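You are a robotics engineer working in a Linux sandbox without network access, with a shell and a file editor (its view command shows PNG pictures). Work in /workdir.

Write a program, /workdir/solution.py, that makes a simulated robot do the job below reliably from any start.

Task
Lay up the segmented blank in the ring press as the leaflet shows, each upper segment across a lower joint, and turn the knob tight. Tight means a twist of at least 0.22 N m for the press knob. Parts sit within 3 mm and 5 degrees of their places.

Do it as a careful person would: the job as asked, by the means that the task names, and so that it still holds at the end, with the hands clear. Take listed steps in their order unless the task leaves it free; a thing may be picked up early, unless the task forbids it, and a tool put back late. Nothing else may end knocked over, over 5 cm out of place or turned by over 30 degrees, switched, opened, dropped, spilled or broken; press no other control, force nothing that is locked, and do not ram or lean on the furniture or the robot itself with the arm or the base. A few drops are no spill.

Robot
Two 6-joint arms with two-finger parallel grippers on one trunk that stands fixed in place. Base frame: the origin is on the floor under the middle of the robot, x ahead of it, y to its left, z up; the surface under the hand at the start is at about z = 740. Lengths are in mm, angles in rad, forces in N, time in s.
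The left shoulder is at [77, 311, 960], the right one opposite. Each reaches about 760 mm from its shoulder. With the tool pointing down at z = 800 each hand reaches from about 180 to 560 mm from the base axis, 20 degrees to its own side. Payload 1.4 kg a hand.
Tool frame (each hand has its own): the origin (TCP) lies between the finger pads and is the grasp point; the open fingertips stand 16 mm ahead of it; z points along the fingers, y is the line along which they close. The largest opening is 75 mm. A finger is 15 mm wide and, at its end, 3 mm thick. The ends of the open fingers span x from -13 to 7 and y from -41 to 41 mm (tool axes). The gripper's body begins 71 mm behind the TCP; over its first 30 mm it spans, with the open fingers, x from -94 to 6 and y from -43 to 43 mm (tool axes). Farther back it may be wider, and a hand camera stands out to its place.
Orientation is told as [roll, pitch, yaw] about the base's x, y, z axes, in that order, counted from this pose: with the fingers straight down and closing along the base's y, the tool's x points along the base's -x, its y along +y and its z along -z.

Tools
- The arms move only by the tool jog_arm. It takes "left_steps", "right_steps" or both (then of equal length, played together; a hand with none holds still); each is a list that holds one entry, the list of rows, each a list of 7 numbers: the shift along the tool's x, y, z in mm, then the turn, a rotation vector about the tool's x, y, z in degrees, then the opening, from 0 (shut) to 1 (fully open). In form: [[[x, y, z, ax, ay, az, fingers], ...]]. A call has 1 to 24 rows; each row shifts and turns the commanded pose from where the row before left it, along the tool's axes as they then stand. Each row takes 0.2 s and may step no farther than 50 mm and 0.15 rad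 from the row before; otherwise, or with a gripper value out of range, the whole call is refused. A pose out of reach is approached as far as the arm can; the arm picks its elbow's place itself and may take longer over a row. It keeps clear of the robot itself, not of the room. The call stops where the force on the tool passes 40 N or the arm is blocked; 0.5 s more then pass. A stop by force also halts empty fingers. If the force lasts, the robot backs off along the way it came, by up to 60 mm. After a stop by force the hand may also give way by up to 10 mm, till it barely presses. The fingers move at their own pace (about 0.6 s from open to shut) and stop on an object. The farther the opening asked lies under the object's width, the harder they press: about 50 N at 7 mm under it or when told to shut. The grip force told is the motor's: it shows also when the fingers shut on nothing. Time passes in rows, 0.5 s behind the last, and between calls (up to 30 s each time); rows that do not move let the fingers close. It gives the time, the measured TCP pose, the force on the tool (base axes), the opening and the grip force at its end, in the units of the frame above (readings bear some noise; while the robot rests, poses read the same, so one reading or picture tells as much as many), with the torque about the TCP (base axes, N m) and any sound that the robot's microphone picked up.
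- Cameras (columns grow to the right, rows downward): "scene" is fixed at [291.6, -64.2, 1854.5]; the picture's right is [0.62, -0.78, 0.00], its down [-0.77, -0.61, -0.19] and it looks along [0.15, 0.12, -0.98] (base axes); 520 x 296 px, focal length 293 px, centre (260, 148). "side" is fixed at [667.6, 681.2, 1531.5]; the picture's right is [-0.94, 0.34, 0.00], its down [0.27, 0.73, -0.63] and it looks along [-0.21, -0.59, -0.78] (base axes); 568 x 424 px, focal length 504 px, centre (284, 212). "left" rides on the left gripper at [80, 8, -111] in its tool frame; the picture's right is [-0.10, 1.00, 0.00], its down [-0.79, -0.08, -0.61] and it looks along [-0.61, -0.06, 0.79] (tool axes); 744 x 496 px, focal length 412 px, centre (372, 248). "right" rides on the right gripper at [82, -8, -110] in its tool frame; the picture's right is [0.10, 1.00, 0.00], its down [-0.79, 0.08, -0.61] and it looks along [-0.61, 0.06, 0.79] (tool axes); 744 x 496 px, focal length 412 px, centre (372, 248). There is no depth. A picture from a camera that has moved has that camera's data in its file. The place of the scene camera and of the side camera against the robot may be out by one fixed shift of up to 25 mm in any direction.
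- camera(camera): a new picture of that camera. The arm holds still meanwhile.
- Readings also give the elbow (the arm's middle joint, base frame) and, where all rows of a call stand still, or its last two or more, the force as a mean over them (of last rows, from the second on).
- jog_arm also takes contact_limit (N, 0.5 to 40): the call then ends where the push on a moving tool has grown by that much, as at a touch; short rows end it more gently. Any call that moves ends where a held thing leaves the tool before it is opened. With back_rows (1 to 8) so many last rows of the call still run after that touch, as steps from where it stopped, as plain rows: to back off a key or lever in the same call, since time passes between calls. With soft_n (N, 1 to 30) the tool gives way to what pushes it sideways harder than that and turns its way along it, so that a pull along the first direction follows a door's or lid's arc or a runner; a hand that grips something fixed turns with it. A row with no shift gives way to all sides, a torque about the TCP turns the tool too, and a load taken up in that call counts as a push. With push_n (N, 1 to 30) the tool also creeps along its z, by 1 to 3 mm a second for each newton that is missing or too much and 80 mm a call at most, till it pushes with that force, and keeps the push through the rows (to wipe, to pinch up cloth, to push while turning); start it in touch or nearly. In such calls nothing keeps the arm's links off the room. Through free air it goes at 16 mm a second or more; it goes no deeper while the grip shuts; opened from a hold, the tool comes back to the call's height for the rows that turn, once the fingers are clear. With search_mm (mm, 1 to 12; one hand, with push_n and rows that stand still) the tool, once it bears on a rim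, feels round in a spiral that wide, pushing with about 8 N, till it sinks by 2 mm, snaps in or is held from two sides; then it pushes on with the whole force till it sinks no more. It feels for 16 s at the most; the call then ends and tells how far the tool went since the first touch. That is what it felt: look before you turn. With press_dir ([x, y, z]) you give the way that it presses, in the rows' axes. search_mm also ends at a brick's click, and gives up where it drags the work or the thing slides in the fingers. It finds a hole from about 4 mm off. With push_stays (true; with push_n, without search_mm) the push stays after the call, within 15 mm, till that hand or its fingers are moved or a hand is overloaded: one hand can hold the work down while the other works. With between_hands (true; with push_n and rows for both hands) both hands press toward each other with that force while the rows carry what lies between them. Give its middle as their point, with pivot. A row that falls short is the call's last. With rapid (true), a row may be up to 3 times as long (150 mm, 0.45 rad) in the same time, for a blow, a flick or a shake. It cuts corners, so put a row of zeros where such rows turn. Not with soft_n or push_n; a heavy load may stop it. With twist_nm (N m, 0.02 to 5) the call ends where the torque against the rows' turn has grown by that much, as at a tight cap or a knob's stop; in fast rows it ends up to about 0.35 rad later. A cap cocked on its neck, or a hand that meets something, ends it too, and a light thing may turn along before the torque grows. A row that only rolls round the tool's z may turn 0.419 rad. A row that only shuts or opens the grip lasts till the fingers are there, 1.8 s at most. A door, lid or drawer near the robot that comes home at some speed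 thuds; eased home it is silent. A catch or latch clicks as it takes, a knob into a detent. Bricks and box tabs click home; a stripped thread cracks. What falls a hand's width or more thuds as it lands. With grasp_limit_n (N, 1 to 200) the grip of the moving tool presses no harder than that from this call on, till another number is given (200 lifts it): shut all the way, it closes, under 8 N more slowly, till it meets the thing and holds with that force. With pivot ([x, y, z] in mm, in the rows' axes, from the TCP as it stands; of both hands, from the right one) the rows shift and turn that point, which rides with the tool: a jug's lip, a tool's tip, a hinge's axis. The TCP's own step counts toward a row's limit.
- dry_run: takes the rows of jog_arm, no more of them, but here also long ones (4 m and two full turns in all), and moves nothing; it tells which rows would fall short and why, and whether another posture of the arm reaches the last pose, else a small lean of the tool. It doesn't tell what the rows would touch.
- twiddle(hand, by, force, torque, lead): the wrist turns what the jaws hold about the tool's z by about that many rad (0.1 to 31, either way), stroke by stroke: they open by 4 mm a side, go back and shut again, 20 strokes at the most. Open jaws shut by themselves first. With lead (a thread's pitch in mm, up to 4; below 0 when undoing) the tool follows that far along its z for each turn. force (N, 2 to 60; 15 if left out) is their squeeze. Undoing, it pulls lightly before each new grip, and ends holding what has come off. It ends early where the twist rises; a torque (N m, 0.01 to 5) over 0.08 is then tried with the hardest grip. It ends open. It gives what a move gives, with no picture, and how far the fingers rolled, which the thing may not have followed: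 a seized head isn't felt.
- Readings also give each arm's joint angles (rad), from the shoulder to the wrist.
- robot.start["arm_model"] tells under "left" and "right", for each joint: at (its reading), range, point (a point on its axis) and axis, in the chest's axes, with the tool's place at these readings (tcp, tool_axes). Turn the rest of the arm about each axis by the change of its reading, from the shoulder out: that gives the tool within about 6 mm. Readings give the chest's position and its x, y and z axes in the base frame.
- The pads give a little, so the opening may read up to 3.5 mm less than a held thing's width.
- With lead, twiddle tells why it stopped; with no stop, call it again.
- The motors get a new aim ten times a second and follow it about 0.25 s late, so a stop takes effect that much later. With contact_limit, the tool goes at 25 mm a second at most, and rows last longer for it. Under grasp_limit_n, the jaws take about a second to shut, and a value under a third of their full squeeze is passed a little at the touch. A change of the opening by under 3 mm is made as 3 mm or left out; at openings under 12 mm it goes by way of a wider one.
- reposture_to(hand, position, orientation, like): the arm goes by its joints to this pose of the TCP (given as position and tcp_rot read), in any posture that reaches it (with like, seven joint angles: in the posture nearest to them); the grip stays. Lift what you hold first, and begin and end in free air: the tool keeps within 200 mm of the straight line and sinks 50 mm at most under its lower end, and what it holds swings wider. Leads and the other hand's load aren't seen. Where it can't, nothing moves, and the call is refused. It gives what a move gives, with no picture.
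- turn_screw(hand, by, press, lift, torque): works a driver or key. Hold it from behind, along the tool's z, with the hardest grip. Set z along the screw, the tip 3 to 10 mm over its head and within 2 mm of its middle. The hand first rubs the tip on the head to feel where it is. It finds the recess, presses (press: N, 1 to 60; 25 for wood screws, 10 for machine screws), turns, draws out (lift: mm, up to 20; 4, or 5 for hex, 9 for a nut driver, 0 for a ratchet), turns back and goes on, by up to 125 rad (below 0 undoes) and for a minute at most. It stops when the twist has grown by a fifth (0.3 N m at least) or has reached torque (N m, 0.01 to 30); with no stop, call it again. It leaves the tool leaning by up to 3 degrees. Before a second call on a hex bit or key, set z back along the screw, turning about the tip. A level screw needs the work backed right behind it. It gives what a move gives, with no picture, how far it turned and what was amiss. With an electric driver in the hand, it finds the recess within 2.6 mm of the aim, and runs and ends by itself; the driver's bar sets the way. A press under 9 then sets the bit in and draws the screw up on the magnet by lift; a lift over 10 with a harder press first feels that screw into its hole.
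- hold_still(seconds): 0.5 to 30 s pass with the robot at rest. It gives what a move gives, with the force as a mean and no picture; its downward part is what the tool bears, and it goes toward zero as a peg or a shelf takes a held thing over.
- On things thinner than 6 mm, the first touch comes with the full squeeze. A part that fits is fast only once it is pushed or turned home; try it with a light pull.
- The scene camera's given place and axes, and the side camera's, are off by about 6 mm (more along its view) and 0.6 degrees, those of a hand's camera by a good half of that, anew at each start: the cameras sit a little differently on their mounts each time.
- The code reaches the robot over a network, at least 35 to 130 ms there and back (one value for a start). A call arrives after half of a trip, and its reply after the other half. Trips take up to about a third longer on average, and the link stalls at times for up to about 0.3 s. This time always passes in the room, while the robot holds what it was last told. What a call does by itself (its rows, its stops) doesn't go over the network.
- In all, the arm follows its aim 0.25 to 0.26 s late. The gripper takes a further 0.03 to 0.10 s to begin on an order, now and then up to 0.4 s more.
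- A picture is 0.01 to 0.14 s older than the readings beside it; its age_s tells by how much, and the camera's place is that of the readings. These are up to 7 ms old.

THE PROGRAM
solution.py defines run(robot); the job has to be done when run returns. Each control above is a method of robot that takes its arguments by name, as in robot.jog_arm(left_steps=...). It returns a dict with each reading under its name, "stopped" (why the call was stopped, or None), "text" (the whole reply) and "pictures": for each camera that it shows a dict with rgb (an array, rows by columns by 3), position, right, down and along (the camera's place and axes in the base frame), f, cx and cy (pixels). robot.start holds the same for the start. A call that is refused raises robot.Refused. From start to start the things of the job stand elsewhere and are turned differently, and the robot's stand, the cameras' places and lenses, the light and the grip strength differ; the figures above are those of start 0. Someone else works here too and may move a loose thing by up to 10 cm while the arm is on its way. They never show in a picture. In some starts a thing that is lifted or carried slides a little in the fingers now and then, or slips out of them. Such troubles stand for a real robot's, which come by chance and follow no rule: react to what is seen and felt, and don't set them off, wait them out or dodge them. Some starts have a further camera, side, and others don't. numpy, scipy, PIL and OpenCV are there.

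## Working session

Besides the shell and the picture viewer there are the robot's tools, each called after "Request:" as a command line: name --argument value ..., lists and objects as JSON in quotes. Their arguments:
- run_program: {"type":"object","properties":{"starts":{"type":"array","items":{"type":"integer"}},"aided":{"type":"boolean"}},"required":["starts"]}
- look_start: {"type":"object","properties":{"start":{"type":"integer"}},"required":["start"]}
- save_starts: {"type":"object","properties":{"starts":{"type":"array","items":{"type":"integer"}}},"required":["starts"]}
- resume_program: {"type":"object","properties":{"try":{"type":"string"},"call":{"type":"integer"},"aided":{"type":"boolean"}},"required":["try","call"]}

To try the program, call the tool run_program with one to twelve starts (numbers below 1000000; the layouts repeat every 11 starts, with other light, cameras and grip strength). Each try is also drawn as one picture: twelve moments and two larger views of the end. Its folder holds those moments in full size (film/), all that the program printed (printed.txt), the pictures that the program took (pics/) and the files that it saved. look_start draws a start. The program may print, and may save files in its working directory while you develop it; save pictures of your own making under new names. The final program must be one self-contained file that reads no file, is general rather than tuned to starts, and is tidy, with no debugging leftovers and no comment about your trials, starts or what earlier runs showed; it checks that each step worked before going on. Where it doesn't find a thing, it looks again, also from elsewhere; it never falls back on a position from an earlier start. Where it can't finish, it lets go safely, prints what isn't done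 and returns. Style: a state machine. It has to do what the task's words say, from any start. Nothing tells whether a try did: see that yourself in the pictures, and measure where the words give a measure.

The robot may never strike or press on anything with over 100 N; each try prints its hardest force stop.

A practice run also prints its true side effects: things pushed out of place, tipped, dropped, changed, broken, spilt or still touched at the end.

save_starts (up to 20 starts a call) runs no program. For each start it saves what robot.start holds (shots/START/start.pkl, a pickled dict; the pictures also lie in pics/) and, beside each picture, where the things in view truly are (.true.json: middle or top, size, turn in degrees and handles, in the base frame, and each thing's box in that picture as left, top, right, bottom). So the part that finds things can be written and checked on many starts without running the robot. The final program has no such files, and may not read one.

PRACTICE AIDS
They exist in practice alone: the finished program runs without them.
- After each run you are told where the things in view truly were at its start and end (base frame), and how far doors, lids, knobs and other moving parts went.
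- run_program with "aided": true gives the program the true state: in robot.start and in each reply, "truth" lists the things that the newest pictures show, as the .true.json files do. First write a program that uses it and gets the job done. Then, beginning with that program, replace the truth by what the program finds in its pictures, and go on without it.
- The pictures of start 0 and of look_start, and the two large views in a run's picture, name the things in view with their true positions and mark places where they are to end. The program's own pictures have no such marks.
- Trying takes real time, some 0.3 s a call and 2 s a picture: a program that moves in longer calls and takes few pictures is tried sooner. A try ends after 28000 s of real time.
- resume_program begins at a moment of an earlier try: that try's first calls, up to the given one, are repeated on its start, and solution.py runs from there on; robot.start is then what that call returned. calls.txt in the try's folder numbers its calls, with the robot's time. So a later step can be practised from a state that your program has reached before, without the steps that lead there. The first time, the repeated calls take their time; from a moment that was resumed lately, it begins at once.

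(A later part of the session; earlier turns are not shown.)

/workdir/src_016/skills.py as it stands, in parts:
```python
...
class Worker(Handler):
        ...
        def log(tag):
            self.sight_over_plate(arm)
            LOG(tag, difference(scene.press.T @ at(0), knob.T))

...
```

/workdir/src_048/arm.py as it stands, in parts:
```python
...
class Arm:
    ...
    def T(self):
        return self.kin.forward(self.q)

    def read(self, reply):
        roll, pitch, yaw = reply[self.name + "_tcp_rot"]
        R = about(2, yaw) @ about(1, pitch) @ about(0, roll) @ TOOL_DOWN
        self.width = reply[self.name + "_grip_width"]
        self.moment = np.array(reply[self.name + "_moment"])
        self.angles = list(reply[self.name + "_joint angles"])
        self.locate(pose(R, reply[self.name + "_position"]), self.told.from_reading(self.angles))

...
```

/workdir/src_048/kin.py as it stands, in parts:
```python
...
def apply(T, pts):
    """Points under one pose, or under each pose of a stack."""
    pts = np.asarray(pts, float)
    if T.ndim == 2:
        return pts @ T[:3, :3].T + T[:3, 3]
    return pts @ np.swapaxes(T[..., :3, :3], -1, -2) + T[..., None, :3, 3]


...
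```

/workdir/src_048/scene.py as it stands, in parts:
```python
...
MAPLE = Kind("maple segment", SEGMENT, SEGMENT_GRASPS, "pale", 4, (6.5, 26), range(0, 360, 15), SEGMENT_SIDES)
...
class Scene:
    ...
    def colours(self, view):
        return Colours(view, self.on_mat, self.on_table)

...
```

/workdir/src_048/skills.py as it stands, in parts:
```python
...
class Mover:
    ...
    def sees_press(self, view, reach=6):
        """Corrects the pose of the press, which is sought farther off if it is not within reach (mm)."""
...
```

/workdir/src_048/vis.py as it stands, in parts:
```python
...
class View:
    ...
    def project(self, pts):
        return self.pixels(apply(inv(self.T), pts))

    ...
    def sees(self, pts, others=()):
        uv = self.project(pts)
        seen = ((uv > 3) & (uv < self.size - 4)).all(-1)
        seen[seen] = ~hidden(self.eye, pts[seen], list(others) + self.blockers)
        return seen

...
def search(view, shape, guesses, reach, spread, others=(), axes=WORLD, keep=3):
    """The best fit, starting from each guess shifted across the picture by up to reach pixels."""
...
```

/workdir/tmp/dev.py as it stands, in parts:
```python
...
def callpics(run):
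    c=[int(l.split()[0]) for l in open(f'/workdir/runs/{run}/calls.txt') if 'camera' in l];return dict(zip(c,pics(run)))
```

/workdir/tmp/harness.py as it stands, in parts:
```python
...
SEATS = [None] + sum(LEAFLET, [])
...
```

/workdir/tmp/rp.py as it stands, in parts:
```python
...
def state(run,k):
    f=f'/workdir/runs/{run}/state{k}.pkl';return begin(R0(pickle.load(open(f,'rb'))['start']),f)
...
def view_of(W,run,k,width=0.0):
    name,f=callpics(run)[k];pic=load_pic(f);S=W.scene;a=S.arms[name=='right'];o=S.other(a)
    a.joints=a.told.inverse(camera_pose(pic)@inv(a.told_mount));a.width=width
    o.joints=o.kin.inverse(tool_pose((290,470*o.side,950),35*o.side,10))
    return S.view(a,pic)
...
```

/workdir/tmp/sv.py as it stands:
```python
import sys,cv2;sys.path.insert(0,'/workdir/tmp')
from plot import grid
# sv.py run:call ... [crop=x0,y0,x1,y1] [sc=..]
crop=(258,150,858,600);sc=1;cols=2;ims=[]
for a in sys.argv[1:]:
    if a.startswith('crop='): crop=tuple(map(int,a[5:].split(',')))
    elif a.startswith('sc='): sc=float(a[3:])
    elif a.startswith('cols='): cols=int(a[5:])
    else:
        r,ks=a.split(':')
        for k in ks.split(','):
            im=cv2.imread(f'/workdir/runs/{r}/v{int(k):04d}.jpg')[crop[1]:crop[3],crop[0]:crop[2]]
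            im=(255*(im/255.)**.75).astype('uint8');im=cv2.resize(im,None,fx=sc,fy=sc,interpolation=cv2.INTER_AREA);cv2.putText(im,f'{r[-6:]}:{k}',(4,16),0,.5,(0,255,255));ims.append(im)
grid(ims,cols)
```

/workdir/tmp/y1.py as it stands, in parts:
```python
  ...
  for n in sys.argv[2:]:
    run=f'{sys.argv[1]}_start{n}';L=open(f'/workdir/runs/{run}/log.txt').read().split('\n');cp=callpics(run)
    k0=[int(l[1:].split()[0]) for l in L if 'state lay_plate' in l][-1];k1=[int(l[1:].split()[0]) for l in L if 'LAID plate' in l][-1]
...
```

View /workdir/tmp/m.png

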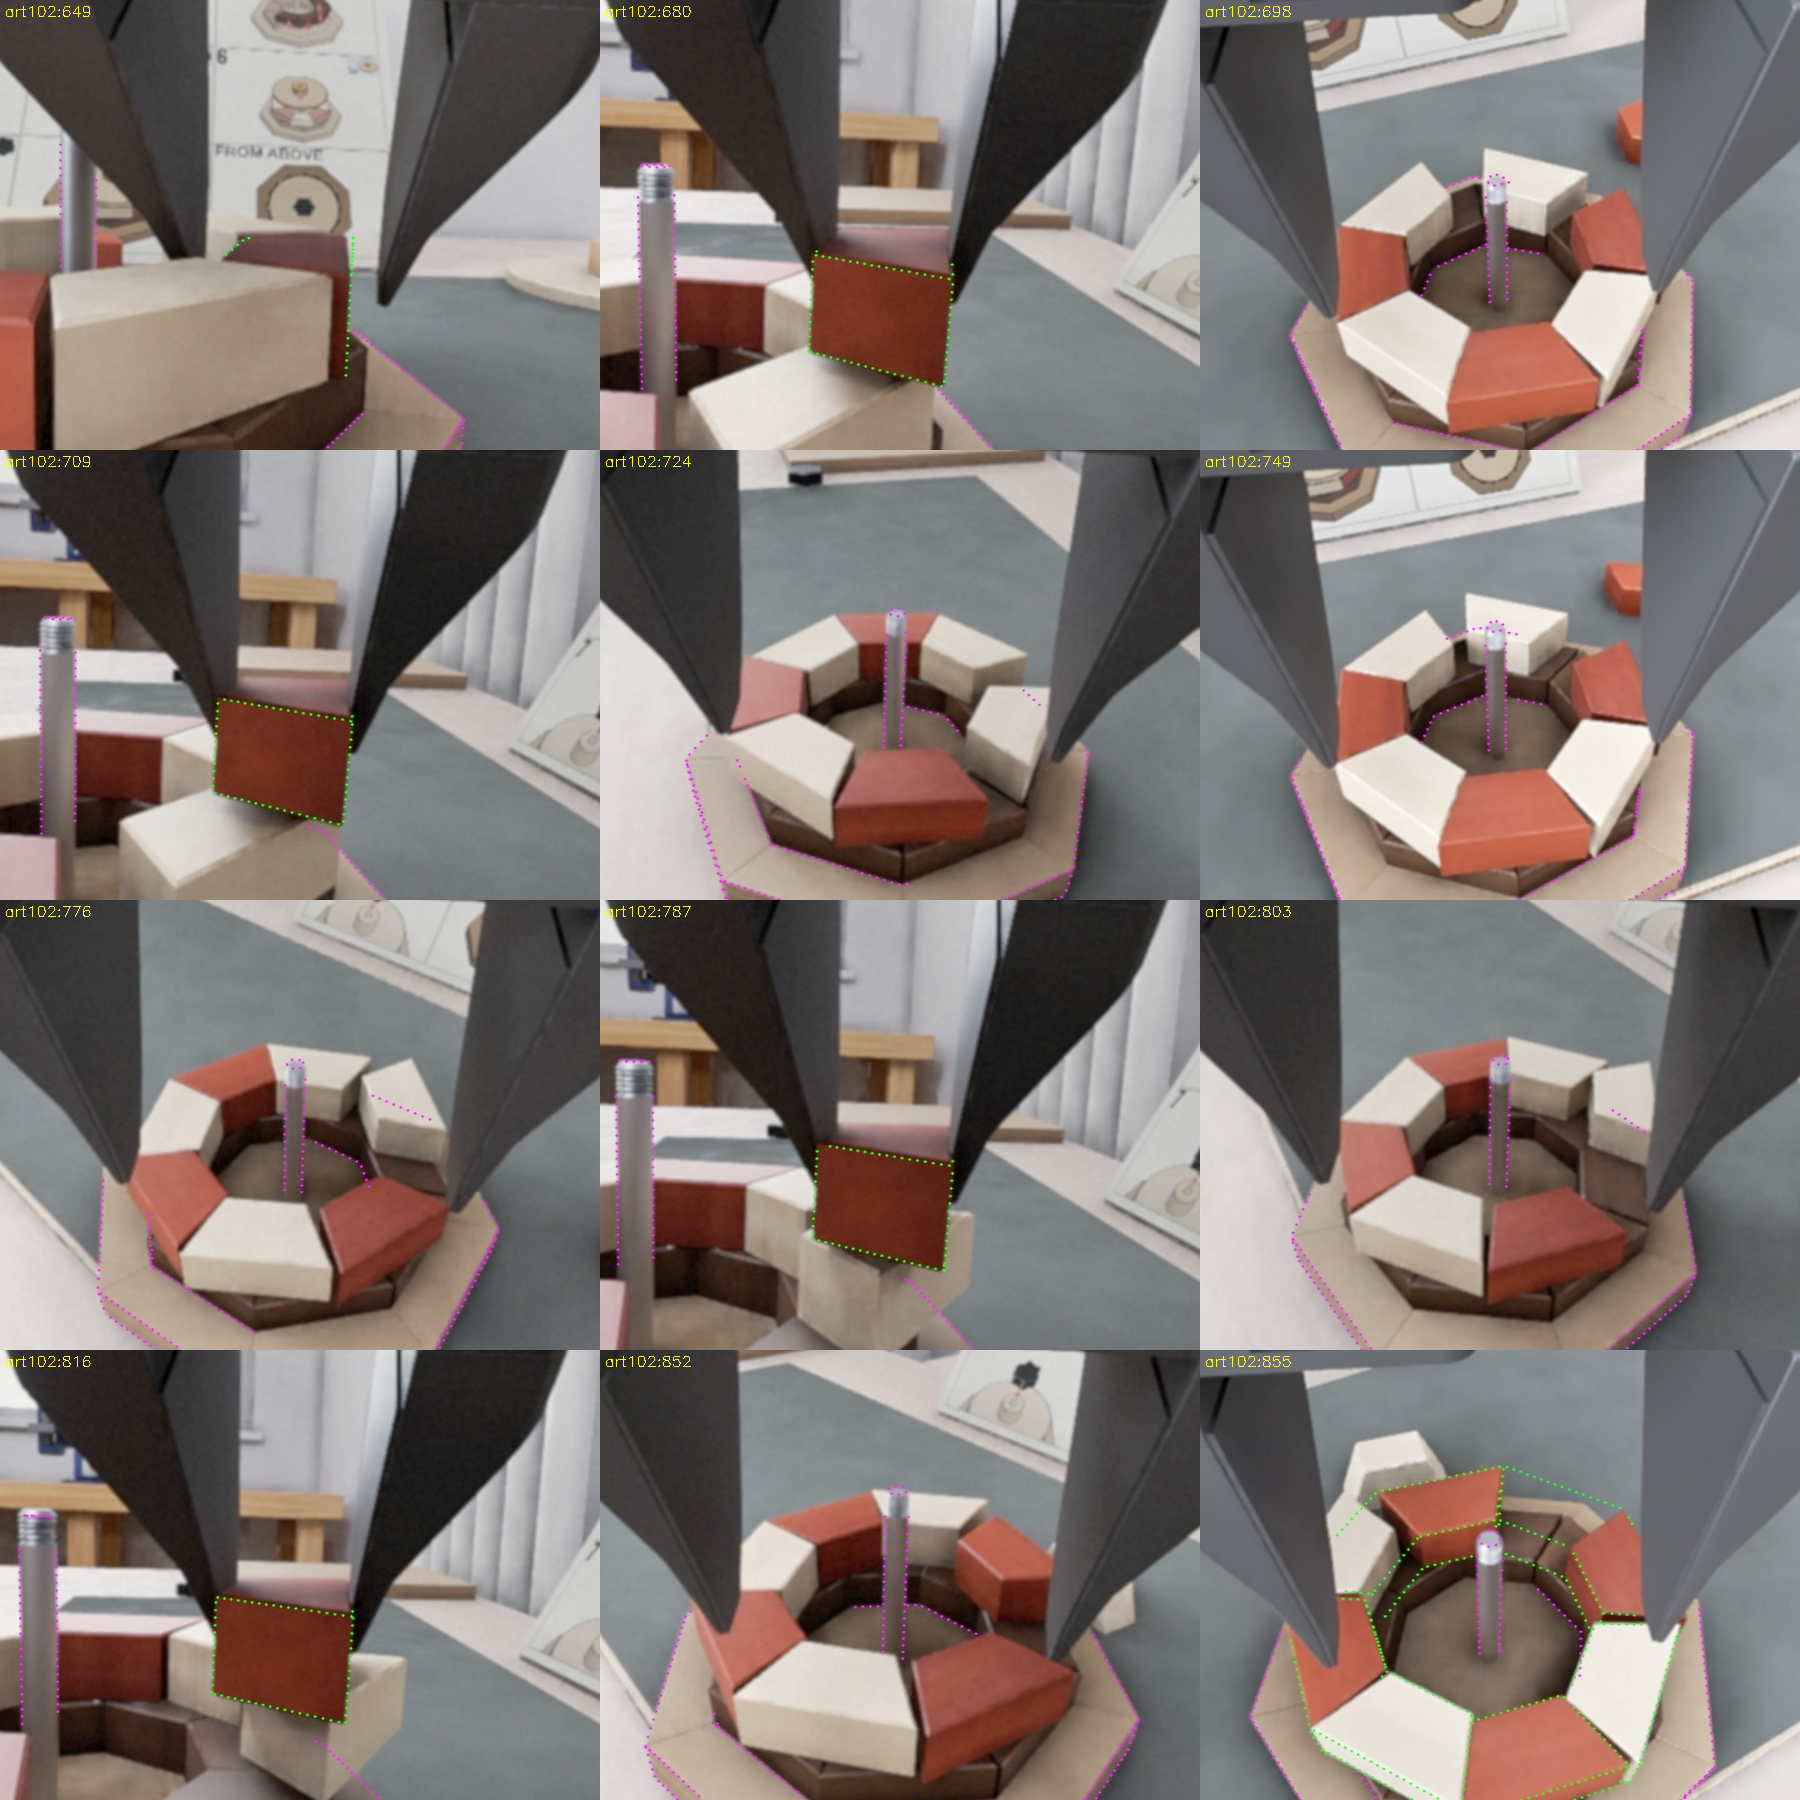

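```bash
cd /workdir; cat tmp/rp.py; sed -n '/^class View/,/^class Outline/p' src/vis.py; grep -n "SEGMENT\b\|THICK\|WIDE" src/shapes.py | head -20; python3 - <<'EOF'
import re,glob,numpy as np
rows=[]
for f in sorted(glob.glob('/workdir/runs/04[48]_*/log.txt')):
    L=open(f).read().split('\n')
    for i,l in enumerate(L):
        m=re.search(r'\] insp (\d+)',l)
        if m:
            q=float(re.search(r'laid q([\d.]+)',L[i-1]).group(1)); rows.append((q,int(m.group(1)),f.split('/')[-2],l[:90]))
up=sorted(r for r in rows if r[1]>8); lo=sorted(r for r in rows if r[1]<=8)
print(len(up),len(lo))
for r in up[:25]: print(r)
for r in lo[:8]: print(r)
EOF
```

```text
import sys;sys.path.insert(0,'/workdir/tmp')
from dev import *
use('kin','vis','shapes','arm','colour','grasp','scene','plan','choose','skills','job')
exec(open('/workdir/tmp/harness.py').read())
def LOG(*a): pass
class R0:
    Refused=Exception
    def __init__(s,st): s.start=st
def state(run,k):
    f=f'/workdir/runs/{run}/state{k}.pkl';return begin(R0(pickle.load(open(f,'rb'))['start']),f)
def states(run): return sorted(int(os.path.basename(f)[5:-4]) for f in glob.glob(f'/workdir/runs/{run}/state*.pkl'))
def view_of(W,run,k,width=0.0):
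    name,f=callpics(run)[k];pic=load_pic(f);S=W.scene;a=S.arms[name=='right'];o=S.other(a)
    a.joints=a.told.inverse(camera_pose(pic)@inv(a.told_mount));a.width=width
    o.joints=o.kin.inverse(tool_pose((290,470*o.side,950),35*o.side,10))
    return S.view(a,pic)
def nm(t): return '%s(%d,%d)'%(t.kind.name[:3],*t.p[:2])
def draw(im,view,things,sc=1,col=(0,255,0)):
    for t in things:
        o=Outline(view,t.shape,t.T,[],4.0)
        if len(o): dots(im,o.seen_at(t.T)[0],sc,col)
    return im
class View:
    """A picture with its camera's pose T (x right, y down, z along); fits take in its companion views too."""
    BINS = 8

    def __init__(self, picture, T, blockers=()):
        self.T, self.blockers = T, list(blockers)
        self.f = picture["f"]
        self.centre = np.array([picture["cx"], picture["cy"]]) - 0.5
        self.smooth = cv2.GaussianBlur(np.asarray(picture["rgb"], np.float32), (0, 0), 0.7)
        self.size = np.array(self.smooth.shape[1::-1])
        self.maps, self.companions = None, []

    def move(self, motion):
        self.T, self.blockers = motion @ self.T, [(solids, motion @ T, grow) for solids, T, grow in self.blockers]

    @property
    def eye(self):
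        return self.T[:3, 3]

    def pixels(self, cam_pts):
        return cam_pts[..., :2] / np.maximum(cam_pts[..., 2:], 1e-3) * self.f + self.centre

    def project(self, pts):
        return self.pixels(apply(inv(self.T), pts))

    def rays(self, uv):
        d = (np.asarray(uv, float) - self.centre) / self.f
        return np.concatenate([d, np.ones(d.shape[:-1] + (1,))], -1) @ self.T[:3, :3].T

    def on_plane(self, uv, z):
        d = self.rays(uv)
        return self.eye + d * ((z - self.eye[2]) / np.minimum(d[..., 2:], -1e-3))

    def sees(self, pts, others=()):
        uv = self.project(pts)
        seen = ((uv > 3) & (uv < self.size - 4)).all(-1)
        seen[seen] = ~hidden(self.eye, pts[seen], list(others) + self.blockers)
        return seen

    def silhouette(self, solids, T, size, origin=0.0, scale=1.0):
        """The pixels that the solids cover, in a window of the picture."""
        out = np.zeros(size[::-1], np.uint8)
        for s in solids:
            p = apply(inv(self.T) @ T, s.corners)
            if p[:, 2].min() > 10:
                uv = (self.pixels(p) - origin) * scale
                cv2.fillConvexPoly(out, cv2.convexHull(np.round(uv).astype(np.int32)), 1)
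        return out

    def mask(self, bodies, grow=0):
        """The pixels that the bodies cover, and those within grow of them."""
        out = np.zeros(self.size[::-1], np.uint8)
        for solids, T, _ in bodies:
            out |= self.silhouette(solids, T, self.size)
        return cv2.dilate(out, np.ones((2 * grow + 1,) * 2, np.uint8)) > 0

    def slid(self, shape, T, offset):
        """The pose moved across the picture by an offset in pixels."""
        middle = apply(T, shape.middle)
        ray = unit(self.rays(self.project(middle) + offset))
        return shift(self.eye + ray * norm(middle - self.eye) - middle) @ T

    def scale_at(self, spot):
        """Pixels to the millimetre."""
        return self.f / max((spot - self.eye) @ self.T[:3, 2], 20.0)

    @staticmethod
    def sample(image, uv):
        flat = np.asarray(uv, np.float32).reshape(len(uv), -1, 2)
        got = cv2.remap(image, flat[..., 0], flat[..., 1], cv2.INTER_LINEAR, borderMode=cv2.BORDER_REPLICATE)
        return got.reshape(np.shape(uv)[:-1] + image.shape[2:])

    def edge_maps(self):
        """For each direction, how much of an edge there is across it near each pixel (0 to 1)."""
        if self.maps is None:
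            shades = np.sqrt(self.smooth + 8.0) * 22.0
            gx = cv2.Sobel(shades, cv2.CV_32F, 1, 0, scale=0.125)
            gy = cv2.Sobel(shades, cv2.CV_32F, 0, 1, scale=0.125)
            mean = np.full((1, 3), 1 / 3, np.float32)
            xx, xy, yy = (cv2.transform(m, mean) for m in (gx * gx, gx * gy, gy * gy))
            self.maps = []
            for k in range(self.BINS):
                c, s = math.cos(k * math.pi / self.BINS), math.sin(k * math.pi / self.BINS)
                across = c * c * xx + 2 * c * s * xy + s * s * yy
                g = np.sqrt(np.maximum(across - 3.0 * (xx + yy - across), 0))
                self.maps.append(cv2.dilate(g / (g + 4.0), np.ones((3, 3), np.uint8)))
        return self.maps


class Outline:
8:RING_RADIUS, THICK, WIDE, LONG = 52.0, 22.0, 28.0, 54.25
9:PLATE_RADIUS, PLATE_THICK, PLATE_TOP, PITCH = 66.0, 9.0, 31.0, 1.25
30:        y = np.array([1, 1, -1, -1]) * (WIDE / 2 - inset)
31:        half = LONG / 2 - inset / math.cos(MITRE) + (y - WIDE / 2) * math.tan(MITRE)
34:    sides = [face(0, THICK / 2 - bevel), face(0, bevel - THICK / 2)]
35:    flats = [face(bevel if bevels else 3.0, z) for z in (THICK / 2, -THICK / 2)]
39:def plate_shape(rim, radius=PLATE_RADIUS, thick=PLATE_THICK, hub=18.0, top=PLATE_TOP, bevel=1.0):
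64:SEGMENT, HELD_SEGMENT = segment_shape(False), segment_shape(True)
66:FULL_PRESS = PRESS.solids + [prism(octagon(68.0, 0), FLOOR, BED + 2 * THICK)]
448 200
(0.38, 9, '048_start102', '[855 1394s] insp 9 [-0.4  1.8 -0.1 -0.   0.  -0.6] True')
(0.4, 12, '048_start102', '[1001 1600s] insp 12 [-0.7  0.5  0.1 -0.  -0.   4.2] True')
(0.42, 12, '048_start102', '[855 1394s] insp 12 [-1.5  0.1 -0.1 -0.   0.1  2.3] True')
(0.43, 12, '048_start102', '[950 1531s] insp 12 [-1.4  0.  -0.   0.   0.   2.1] True')
(0.47, 12, '048_start102', '[1023 1636s] insp 12 [-1.1  0.   0.1 -0.1 -0.   2.8] True')
(0.47, 12, '048_start102', '[915 1480s] insp 12 [-1.5  0.  -0.1 -0.   0.1  2.3] True')
(0.48, 12, '048_start102', '[874 1424s] insp 12 [-1.3 -0.  -0.  -0.   0.1  2.3] True')
(0.54, 14, '048_start110', '[721 1178s] insp 14 [-0.6  0.9 -0.7 -0.  -0.2 -0.3] True')
(0.54, 14, '048_start110', '[739 1209s] insp 14 [-1.   0.7 -0.5 -0.1 -0.2 -0.3] True')
(0.55, 13, '048_start102', '[1023 1636s] insp 13 [-2.   2.1  0.3  0.1  0.   3.2] True')
(0.56, 13, '048_start102', '[855 1394s] insp 13 [-1.4  3.3 -0.1  0.  -0.   4.6] True')
(0.57, 13, '048_start110', '[721 1178s] insp 13 [-0.6  0.7 -0.3 -0.1 -0.1  0.8] True')
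(0.58, 13, '048_start106', '[626 1010s] insp 13 [-0.8  0.4  0.1 -0.   0.   1.3] True')
(0.58, 15, '044_start74', '[1283 2319s] insp 15 [-1.3  1.7 -0.1  0.1  0.  -1. ] True')
(0.59, 13, '048_start102', '[1001 1600s] insp 13 [-2.7  2.3  0.1 -0.  -0.   1.9] True')
(0.6, 15, '044_start74', '[1267 2286s] insp 15 [-0.2  1.8 -0.2  0.1  0.  -1.3] True')
(0.6, 15, '048_start104', '[770 1203s] insp 15 [-0.3  0.9 -0.2 -0.1  0.   0.6] True')
(0.6, 15, '048_start105', '[699 1120s] insp 15 [-0.3  0.3 -0.2 -0.   0.1  0.5] True')
(0.61, 10, '048_start110', '[721 1178s] insp 10 [ 1.  -0.1 -0.2  0.  -0.1  0. ] True')
(0.61, 14, '044_start59', '[732 1226s] insp 14 [ 0.4 -0.3 -0.1 -0.1 -0.1  0.3] True')
(0.62, 13, '044_start56', '[700 1116s] insp 13 [-1.8  0.3 -0.1 -0.  -0.   0.6] True')
(0.62, 15, '044_start54', '[727 1150s] insp 15 [-0.5  0.9 -0.1  0.   0.1  0.6] True')
(0.63, 13, '048_start110', '[739 1209s] insp 13 [ 0.2  0.8 -0.2 -0.1 -0.   0.7] True')
(0.63, 15, '044_start56', '[736 1182s] insp 15 [-1.3  0.6 -0.2 -0.1 -0.   0.5] True')
(0.64, 10, '048_start110', '[739 1209s] insp 10 [ 0.8  0.1 -0.3 -0.  -0.1  0.1] True')
(0.62, 4, '048_start104', '[444 742s] insp 4 [ 1.6  0.5  0.3  0.   0.1 -0.5] True')
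(0.64, 2, '048_start106', '[347 610s] insp 2 [-0.8  0.3  0.  -0.1 -0.   0.1] True')
(0.66, 2, '044_start62', '[432 700s] insp 2 [-0.1  0.4 -0.3  0.  -0.1  0.1] True')
(0.67, 7, '044_start60', '[389 716s] insp 7 [ 1.4  0.3 -0.2 -0.1  0.  -0.4] True')
(0.67, 7, '044_start74', '[938 1816s] insp 7 [ 1.3 -0.8  0.  -0.  -0.  -0.1] True')
(0.68, 2, '044_start55', '[379 698s] insp 2 [-0.1  0.5 -0.3 -1.8 -1.4 -1.1] True')
(0.68, 3, '048_start102', '[424 738s] insp 3 [ 1.5  0.3 -0.1 -0.1  0.   0.1] True')
(0.68, 3, '048_start110', '[433 768s] insp 3 [ 1.1  0.5  0.  -0.1  0.1 -0.3] True')
```

```bash
cd /workdir/tmp; cat > c48.py <<'EOF'
from rp import *
import re
runs=sys.argv[1:]
for run in runs:
    L=open(f'/workdir/runs/{run}/log.txt').read(); cp=callpics(run)
    ks=[int(k) for k in re.findall(r'\[(\d+) \d+s\] state inspect',L)]
    for k in (ks if '102' in run else ks[1:]):
        W=state(run,k);S=W.scene
        up=[t for t in S.laid if t.seat.layer==1]
        if not up: continue
        pics=[c for c in sorted(cp) if c>k][:2]; res={t:[] for t in up}
        for c in pics:
            v=view_of(W,run,c,75.0)
            if not W.sees_press(v,12): continue
            col=S.colours(v)
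            for t in up:
                pts=apply(S.press.T@t.seat.T,np.mgrid[-14:15:7,-7:8:7,11:12].reshape(3,-1).T.astype(float))
                seen=v.sees(pts,[S.press.body]); uv=np.round(v.project(pts[seen])).astype(int)
                m=col.masks['pale'] if t.kind is MAPLE else col.masks['padauk']
                res[t].append((int(m[uv[:,1],uv[:,0]].sum()),int(seen.sum()),int(col.masks['walnut'][uv[:,1],uv[:,0]].sum())))
        print(run[-3:],k,*['%d:%d/%d(w%d)'%(SEATS.index(t.seat),*np.sum(r,0)) for t,r in sorted(res.items(),key=lambda e:SEATS.index(e[0].seat)) if r],flush=True)
EOF
(timeout 200 python3 c48.py 048_start102 048_start100 048_start101 048_start103 048_start104 > /tmp/a.txt 2>&1 & timeout 200 python3 c48.py 048_start105 048_start106 048_start107 048_start108 048_start109 048_start110 048_start118 > /tmp/b.txt 2>&1; wait); cat /tmp/a.txt /tmp/b.txt
python3 - <<'EOF'
import re,glob,numpy as np
for f in sorted(glob.glob('/workdir/runs/04[48]_*/log.txt')):
    L=open(f).read().split('\n')
    for i,l in enumerate(L):
        m=re.search(r'\] insp (\d+)',l)
        if m and int(m.group(1))>8:
            g=re.search(r'fits ([\d.]+) \[(.*?)\] ([\d.]+) \[(.*?)\]',L[i-2]); a,b=float(g.group(1)),float(g.group(3))
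            if 0.065<b-a<0.16: print(f.split('/')[-2],m.group(1),L[i-2][:130])
EOF
```

```text
102 550 9:26/26(w0) 10:28/28(w0) 11:29/29(w0) 12:23/23(w0)
102 849 9:22/26(w3) 10:28/28(w0) 11:29/29(w0) 12:8/25(w6) 13:24/24(w0) 14:28/28(w0) 15:26/26(w0) 16:30/30(w0)
102 868 9:22/26(w3) 10:28/28(w0) 11:29/29(w0) 12:5/25(w5) 13:27/27(w0) 14:28/28(w0) 15:21/21(w0) 16:30/30(w0)
102 909 9:26/26(w0) 10:28/28(w0) 11:27/27(w0) 12:5/25(w5) 13:26/26(w0) 14:28/28(w0) 15:22/22(w0) 16:30/30(w0)
102 944 9:25/25(w0) 10:26/26(w0) 11:30/30(w0) 12:5/25(w5) 13:24/25(w1) 14:28/28(w0) 15:25/25(w0) 16:30/30(w0)
102 995 9:25/25(w0) 10:28/28(w0) 11:29/29(w0) 12:5/23(w5) 13:25/25(w0) 14:29/29(w0) 15:26/26(w0) 16:29/29(w0)
102 1017 9:26/26(w0) 10:28/28(w0) 11:29/29(w0) 12:5/25(w5) 13:26/26(w0) 14:28/28(w0) 15:23/23(w0) 16:30/30(w0)
100 544 9:29/29(w0) 10:25/25(w0) 11:28/28(w0) 12:20/20(w0)
100 699 9:28/28(w0) 10:23/23(w0) 11:29/29(w0) 12:23/23(w0) 13:23/23(w0) 14:30/30(w0) 15:29/29(w0) 16:27/27(w0)
100 715 9:30/30(w0) 10:25/25(w0) 11:29/29(w0) 12:22/22(w0) 13:29/29(w0) 14:30/30(w0) 15:24/24(w0) 16:27/27(w0)
101 484 9:29/29(w0) 10:29/29(w0) 11:30/30(w0) 12:23/23(w0)
101 660 9:29/29(w0) 10:29/29(w0) 11:30/30(w0) 12:25/25(w0) 13:22/22(w0) 14:28/28(w0) 15:27/27(w0) 16:25/27(w1)
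101 700 9:29/29(w0) 10:27/27(w0) 11:30/30(w0) 12:25/25(w0) 13:18/18(w0) 14:25/25(w0) 15:30/30(w0) 16:29/29(w0)
101 748 9:29/29(w0) 10:29/29(w0) 11:30/30(w0) 12:25/25(w0) 13:19/19(w0) 14:27/27(w0) 15:27/27(w0) 16:27/27(w0)
101 771 9:29/29(w0) 10:29/29(w0) 11:30/30(w0) 12:24/24(w0) 13:19/19(w0) 14:28/28(w0) 15:27/27(w0) 16:26/26(w0)
103 569 9:27/27(w0) 10:30/30(w0) 11:30/30(w0) 12:22/22(w0)
103 772 9:27/27(w0) 10:29/29(w0) 11:30/30(w0) 12:23/23(w0) 13:23/23(w0) 14:28/28(w0) 15:30/30(w0) 16:28/28(w0)
104 593 9:30/30(w0) 10:30/30(w0) 11:26/26(w0) 12:21/21(w0)
104 763 9:29/29(w0) 10:30/30(w0) 11:30/30(w0) 12:22/22(w0) 13:27/27(w0) 14:30/30(w0) 15:29/29(w0) 16:27/27(w0)
105 514 9:27/27(w0) 10:29/29(w0) 11:28/28(w0) 12:22/22(w0)
105 693 9:26/26(w0) 10:30/30(w0) 11:30/30(w0) 12:21/21(w0) 13:23/23(w0) 14:29/29(w0) 15:25/25(w0) 16:28/28(w0)
105 716 9:27/27(w0) 10:30/30(w0) 11:29/29(w0) 12:23/23(w0) 13:20/20(w0) 14:30/30(w0) 15:27/27(w0) 16:27/27(w0)
106 463 9:29/29(w0) 10:28/28(w0) 11:29/29(w0) 12:22/22(w0)
106 619 9:30/30(w0) 10:30/30(w0) 11:26/26(w0) 12:20/20(w0) 13:29/29(w0) 14:30/30(w0) 15:26/26(w0) 16:25/25(w0)
107 678 9:29/29(w0) 10:26/26(w0) 11:30/30(w0) 12:26/26(w0)
107 817 9:29/29(w0) 10:23/23(w0) 11:28/28(w0) 12:26/26(w0) 13:26/26(w0) 14:30/30(w0) 15:29/29(w0) 16:29/29(w0)
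108 482 9:26/26(w0) 10:29/29(w0) 11:30/30(w0) 12:20/20(w0)
108 689 9:28/28(w0) 10:26/26(w0) 11:30/30(w0) 12:23/23(w0) 13:25/25(w0) 14:26/26(w0) 15:28/28(w0) 16:29/29(w0)
109 499 9:29/29(w0) 10:29/29(w0) 11:30/30(w0) 12:23/23(w0)
109 682 9:29/29(w0) 10:29/29(w0) 11:30/30(w0) 12:25/25(w0) 13:24/24(w0) 14:29/29(w0) 15:28/28(w0) 16:27/27(w0)
109 704 9:29/29(w0) 10:26/26(w0) 11:30/30(w0) 12:28/28(w0) 13:29/29(w0) 14:25/25(w0) 15:21/21(w0) 16:30/30(w0)
110 558 9:29/29(w0) 10:28/28(w0) 11:30/30(w0) 12:23/23(w0)
110 714 9:29/29(w0) 10:28/28(w0) 11:30/30(w0) 12:22/22(w0) 13:27/27(w0) 14:29/29(w0) 15:27/27(w0) 16:27/27(w0)
110 733 9:28/28(w0) 10:24/24(w0) 11:30/30(w0) 12:23/23(w0) 13:25/25(w0) 14:28/28(w0) 15:28/28(w0) 16:29/29(w0)
118 801 9:28/28(w0) 10:27/27(w0) 11:25/25(w0) 12:25/25(w0)
118 1044 9:30/30(w0) 10:25/25(w0) 11:20/20(w0) 12:22/22(w0) 13:30/30(w0) 14:30/30(w0) 15:22/22(w0) 16:30/30(w0)
118 1076 9:29/29(w0) 10:30/30(w0) 11:21/21(w0) 12:19/19(w0) 13:27/27(w0) 14:30/30(w0) 15:26/26(w0) 16:29/29(w0)
118 1095 9:26/26(w0) 10:27/27(w0) 11:21/21(w0) 12:17/17(w0) 13:27/27(w0) 14:30/30(w0) 15:26/26(w0) 16:30/30(w0)
044_start54 14 [727 1150s] fits 0.65 [-0.1 -0.1  0.  -0.   0.  -0.2] 0.72 [-1.4  0.1  0.7 -0.  -2.8  0.7]
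044_start54 16 [727 1150s] fits 0.66 [-0.3  0.9 -0.   0.1  0.1 -0.7] 0.73 [-0.8 -0.1  0.9 -0.1  2.3  1.1]
044_start55 16 [652 1090s] fits 0.68 [ 0.1  1.6  0.4  0.1  0.  -0.7] 0.76 [0.2 1.4 0.7 0.5 1.8 1. ]
044_start56 13 [700 1116s] fits 0.62 [-1.8  0.3 -0.1 -0.  -0.   0.6] 0.75 [ 1.7  0.2  0.1 -0.7 -0.4 -0.1]
044_start56 16 [700 1116s] fits 0.72 [-0.6  0.7 -0.2  0.1 -0.  -0.6] 0.79 [-1.   1.  -0.4  0.8  1.7  1.2]
044_start56 16 [714 1142s] fits 0.71 [-0.6  0.6 -0.1  0.1 -0.  -0.5] 0.81 [-1.1  1.2 -0.4  1.1  1.8  1.4]
044_start58 14 [792 1278s] fits 0.65 [ 0.4  0.6 -0.2  0.  -0.   0.5] 0.73 [ 2.1  0.5 -0.8  0.3 -1.6  1.1]
044_start59 14 [732 1226s] fits 0.61 [ 0.4 -0.3 -0.1 -0.1 -0.1  0.3] 0.73 [ 2.7 -0.5 -1.  -0.  -2.7  1. ]
044_start61 15 [867 1460s] fits 0.68 [-0.5  0.4 -0.1 -0.   0.1  1.5] 0.77 [ 1.6  0.6  0.1 -0.1  1.   0.9]
044_start62 13 [743 1116s] fits 0.67 [-1.3  0.7 -0.1 -0.1 -0.1  0.7] 0.74 [-0.8  0.5  0.1 -1.2 -2.  -0.4]
044_start74 16 [1232 2234s] fits 0.75 [-0.8  0.   0.   0.1  0.1 -0.1] 0.83 [-1.   0.3 -0.2  0.6  0.8  0.8]
048_start100 14 [706 1205s] fits 0.69 [-0.8  1.   0.5 -0.1  0.2  0.4] 0.76 [-1.6  0.6 -0.2 -0.1 -0.2  0.6]
048_start100 14 [721 1232s] fits 0.69 [ 0.6  0.5 -0.4 -0.1 -0.1  0.5] 0.78 [-1.5  0.5 -0.3 -0.2 -0.4  0.7]
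048_start101 14 [667 1056s] fits 0.67 [-1.   0.9  0.1 -0.1  0.1 -0.3] 0.75 [-2.4  0.9 -0.1 -0.  -1.3 -0.2]
048_start101 14 [706 1107s] fits 0.64 [-1.   0.9 -0.  -0.1  0.1 -0.4] 0.74 [-2.6  0.9 -0.2 -0.  -0.7 -0.3]
048_start101 15 [777 1205s] fits 0.67 [ 0.4  1.2 -0.2 -0.  -0.   0.2] 0.74 [ 1.3  1.5  0.2 -0.1  1.5 -0.8]
048_start102 9 [855 1394s] fits 0.38 [-0.4  1.8 -0.1 -0.   0.  -0.6] 0.47 [ 2.9 10.1  0.2  1.2 -3.6  2.3]
048_start102 12 [855 1394s] fits 0.42 [-1.5  0.1 -0.1 -0.   0.1  2.3] 0.49 [-2.7 -0.2 -0.4 -1.6  2.   3.4]
048_start102 12 [874 1424s] fits 0.48 [-1.3 -0.  -0.  -0.   0.1  2.3] 0.56 [-1.3 -0.2  0.5 -0.8  1.2  2.6]
048_start102 12 [950 1531s] fits 0.43 [-1.4  0.  -0.   0.   0.   2.1] 0.51 [-1.3 -0.   0.7 -0.4  1.6  2.5]
048_start102 13 [1001 1600s] fits 0.59 [-2.7  2.3  0.1 -0.  -0.   1.9] 0.73 [-2.5  3.3 -0.2 -0.6 -0.2  3.3]
048_start102 12 [1001 1600s] fits 0.40 [-0.7  0.5  0.1 -0.  -0.   4.2] 0.52 [-1.2 -0.1  1.1 -0.3  2.   2.5]
048_start102 13 [1023 1636s] fits 0.55 [-2.   2.1  0.3  0.1  0.   3.2] 0.69 [-1.6  3.3 -0.2 -0.3 -0.6  3. ]
048_start102 15 [1023 1636s] fits 0.61 [ 0.2  0.2 -0.1  0.  -0.   1.9] 0.76 [-2.1  0.1 -0.2  0.   0.   1.8]
048_start102 12 [1023 1636s] fits 0.47 [-1.1  0.   0.1 -0.1 -0.   2.8] 0.54 [-1.4 -0.1  0.8 -0.7  1.7  2.4]
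048_start104 16 [770 1203s] fits 0.74 [-0.4  0.3 -0.2  0.1  0.   0.2] 0.81 [-1.   0.6 -0.5  0.7  1.8  1.6]
048_start105 15 [699 1120s] fits 0.60 [-0.3  0.3 -0.2 -0.   0.1  0.5] 0.69 [-0.7  0.3 -0.1 -0.2  2.5 -0.7]
048_start105 16 [699 1120s] fits 0.69 [ 0.  -0.2 -0.1  0.1  0.1  0.3] 0.78 [-2.5 -0.4  0.1  0.   0.1  0.7]
048_start105 15 [722 1155s] fits 0.64 [-1.   0.2 -0.3 -0.1 -0.1  0.6] 0.74 [ 1.1  0.4 -0.2 -0.1 -0.   0.5]
048_start105 16 [722 1155s] fits 0.66 [-0.1 -0.2 -0.1  0.   0.   0.1] 0.77 [-2.5 -0.4  0.1  0.   0.1  0.6]
048_start106 13 [626 1010s] fits 0.58 [-0.8  0.4  0.1 -0.   0.   1.3] 0.71 [ 0.5  0.7 -0.1 -0.5 -3.8 -2.2]
048_start108 16 [696 1133s] fits 0.70 [-0.   0.1 -0.   0.1  0.   0.9] 0.79 [-2.   0.3 -0.1  0.3 -0.5  0.7]
048_start110 15 [721 1178s] fits 0.65 [-0.5  0.2 -0.4 -0.   0.   1. ] 0.74 [ 1.3  0.2 -0.7  0.2  0.9  0.8]
048_start110 10 [721 1178s] fits 0.61 [ 1.  -0.1 -0.2  0.  -0.1  0. ] 0.69 [ 0.7  0.4 -1.4 -1.1 -0.1 -0.2]
048_start110 14 [739 1209s] fits 0.54 [-1.   0.7 -0.5 -0.1 -0.2 -0.3] 0.68 [ 1.5  0.6 -2.8 -1.2  1.2 -0.5]
048_start110 15 [739 1209s] fits 0.66 [ 0.4  0.4 -0.3 -0.1 -0.   1.2] 0.74 [ 0.6  0.2 -0.8 -0.2  2.3  0.5]
048_start110 11 [739 1209s] fits 0.71 [ 0.6  1.3 -0.1 -0.1 -0.   1.3] 0.78 [ 0.3  0.9 -0.9 -0.2  1.6  0.5]
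```

```bash
cd /workdir; grep -h SOUND runs/048_*/log.txt | cut -c1-140 | sed 's/^\[[0-9]* [0-9]*s\]//' | sort | uniq -c | sort -rn | head; awk -F'[[ ]' '$2>=626 && $2<=686' runs/048_start102/log.txt | cut -c1-150; python3 tmp/sv.py 048_start102:631,638,643,646,649,654,662,666,670 cols=3 sc=0.55 crop=0,0,1116,744
```

```text
[626 1026s] width 27.00
[628 1028s] held q0.73 s0.79 d[-4.1  0.6 -0.6 -0.4 -0.3 -1.7]
[628 1028s] state lay_segment
[631 1034s] held q0.78 s0.80 d[ 0.3  0.  -0.1 -0.2 -0.2 -0. ]
[631 1034s] press q0.83 s0.08 d[-2.9  0.5 -0.4  0.1  0.2 -0.2]
[634 1038s] held q0.77 s0.59 d[ 0.1  0.   0.1  0.1  0.2 -0. ]
[634 1038s] press q0.82 s0.15 d[-0.5  0.6 -0.4 -0.2 -0.1  0.3]
[634 1038s] hold [-0.9  2.3  7.  -0.1 -0.1 -0.4] [-0.0, -2.7, -0.7, -0.3, 0.3, 0.2]
[638 1042s] held q0.74 s0.54 d[ 0.8  0.   0.1 -0.  -0.1 -0. ]
[638 1042s] press q0.84 s0.14 d[ 0.3 -1.   0.6  0.  -0.1 -0.1]
[638 1042s] hold [ 1.5 -2.2  2.7 -1.1 -1.1  0. ] [-2.7, 0.8, 1.3, 0.4, 0.8, -0.0]
[641 1045s] held q0.72 s0.53 d[-0.  -0.  -0.   0.1 -0.   0. ]
[641 1045s] press q0.88 s0.18 d[-0.3  0.5 -0.5 -0.   0.1  0.1]
[641 1045s] hold [-0.2 -1.   3.8 -0.5 -0.5  0.1] [-0.4, -0.1, 0.8, 0.1, 0.5, -0.0]
[643 1046s] held q0.65 s0.56 d[ 0.3  0.   0.1 -0.2  0.1 -0. ]
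[643 1046s] press q0.83 s0.14 d[ 0.9 -1.3  0.4  0.  -0.1 -0.2]
[643 1046s] landed [ 0.2  0.1  0.2 -0.2 -0.5 -0. ]
[644 1047s] draw in [0.2, -16.2, 0.4, 0.1, 0.1, 0.1]
[646 1049s] press q0.82 s0.11 d[ 0.2 -0.3 -0.  -0.   0.  -0. ]
[646 1049s] draw in [-0.3, 0.4, -0.4, 0.8, -0.1, 0.2]
[647 1050s] width 27.00
[649 1051s] press q0.81 s0.12 d[ 0.1 -0.2 -0.1 -0.1 -0.  -0. ]
[649 1051s] fits 0.65 [ 0.5  0.8 -0.1  0.1  0.1  0.3] 0.79 [-0.4  0.  -0.3  0.1  0.1  1.9]
[649 1051s] laid q0.65 s0.70 d[ 1.3 -0.4 -0.1  0.1  0.1  0.3]
[649 1051s] centred [ 1.3 -0.4 -0.1  0.1  0.1  0.3]
[649 1051s] LAID pad 15 [ 0.5  0.8 -0.1  0.1  0.1  0.3] True
[650 1054s] state choose
[650 1054s] saved 650
[650 1054s] state pick
[650 1054s] pick pad [701. 152. 760.] left 39 None
[654 1064s] refit q0.79 s1.00 d[-0.6  2.7  2.1 -0.4 -0.6  1.2]
[656 1068s] at grasp [ 1.6  0.5 -1.2  0.2 -0.  -0.1]
[657 1069s] width 49.00
[659 1071s] held q0.68 s0.91 d[-1.1 -2.9 -1.5 -0.2 -0.   0. ]
[659 1071s] state put_down
[662 1078s] held q0.63 s0.91 d[ 0.   0.1 -0.   0.1 -0.  -0. ]
[666 1083s] refit q0.82 s1.00 d[-0.3  0.7  3.4 -0.7  0.6 -0.7]
[666 1083s] STAGED pad [458. -63. 763.]
[666 1083s] state choose
[666 1083s] saved 666
[666 1083s] state pick
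[666 1083s] pick pad [458. -63. 763.] right 19 16
[670 1094s] refit q0.88 s1.00 d[ 1.6  1.2 -4.4  0.9 -0.  -0. ]
[673 1099s] at grasp [-1.  -0.7  0.5 -0.   1.8  0.1]
[674 1100s] width 27.00
[676 1102s] held q0.84 s0.86 d[ 1.2  0.1 -0.4  0.1 -0.5  0. ]
[676 1102s] state lay_segment
[680 1111s] held q0.72 s0.86 d[ 0.4  0.1  0.2  0.1  0.2 -0.1]
[680 1111s] press? 0.59
[680 1111s] press q0.74 s0.12 d[ 4.5  2.5 -1.3 -0.1 -0.2  0.3]
[686 1122s] TROUBLE something is in the way of the padauk segment
[686 1122s] state recover
```

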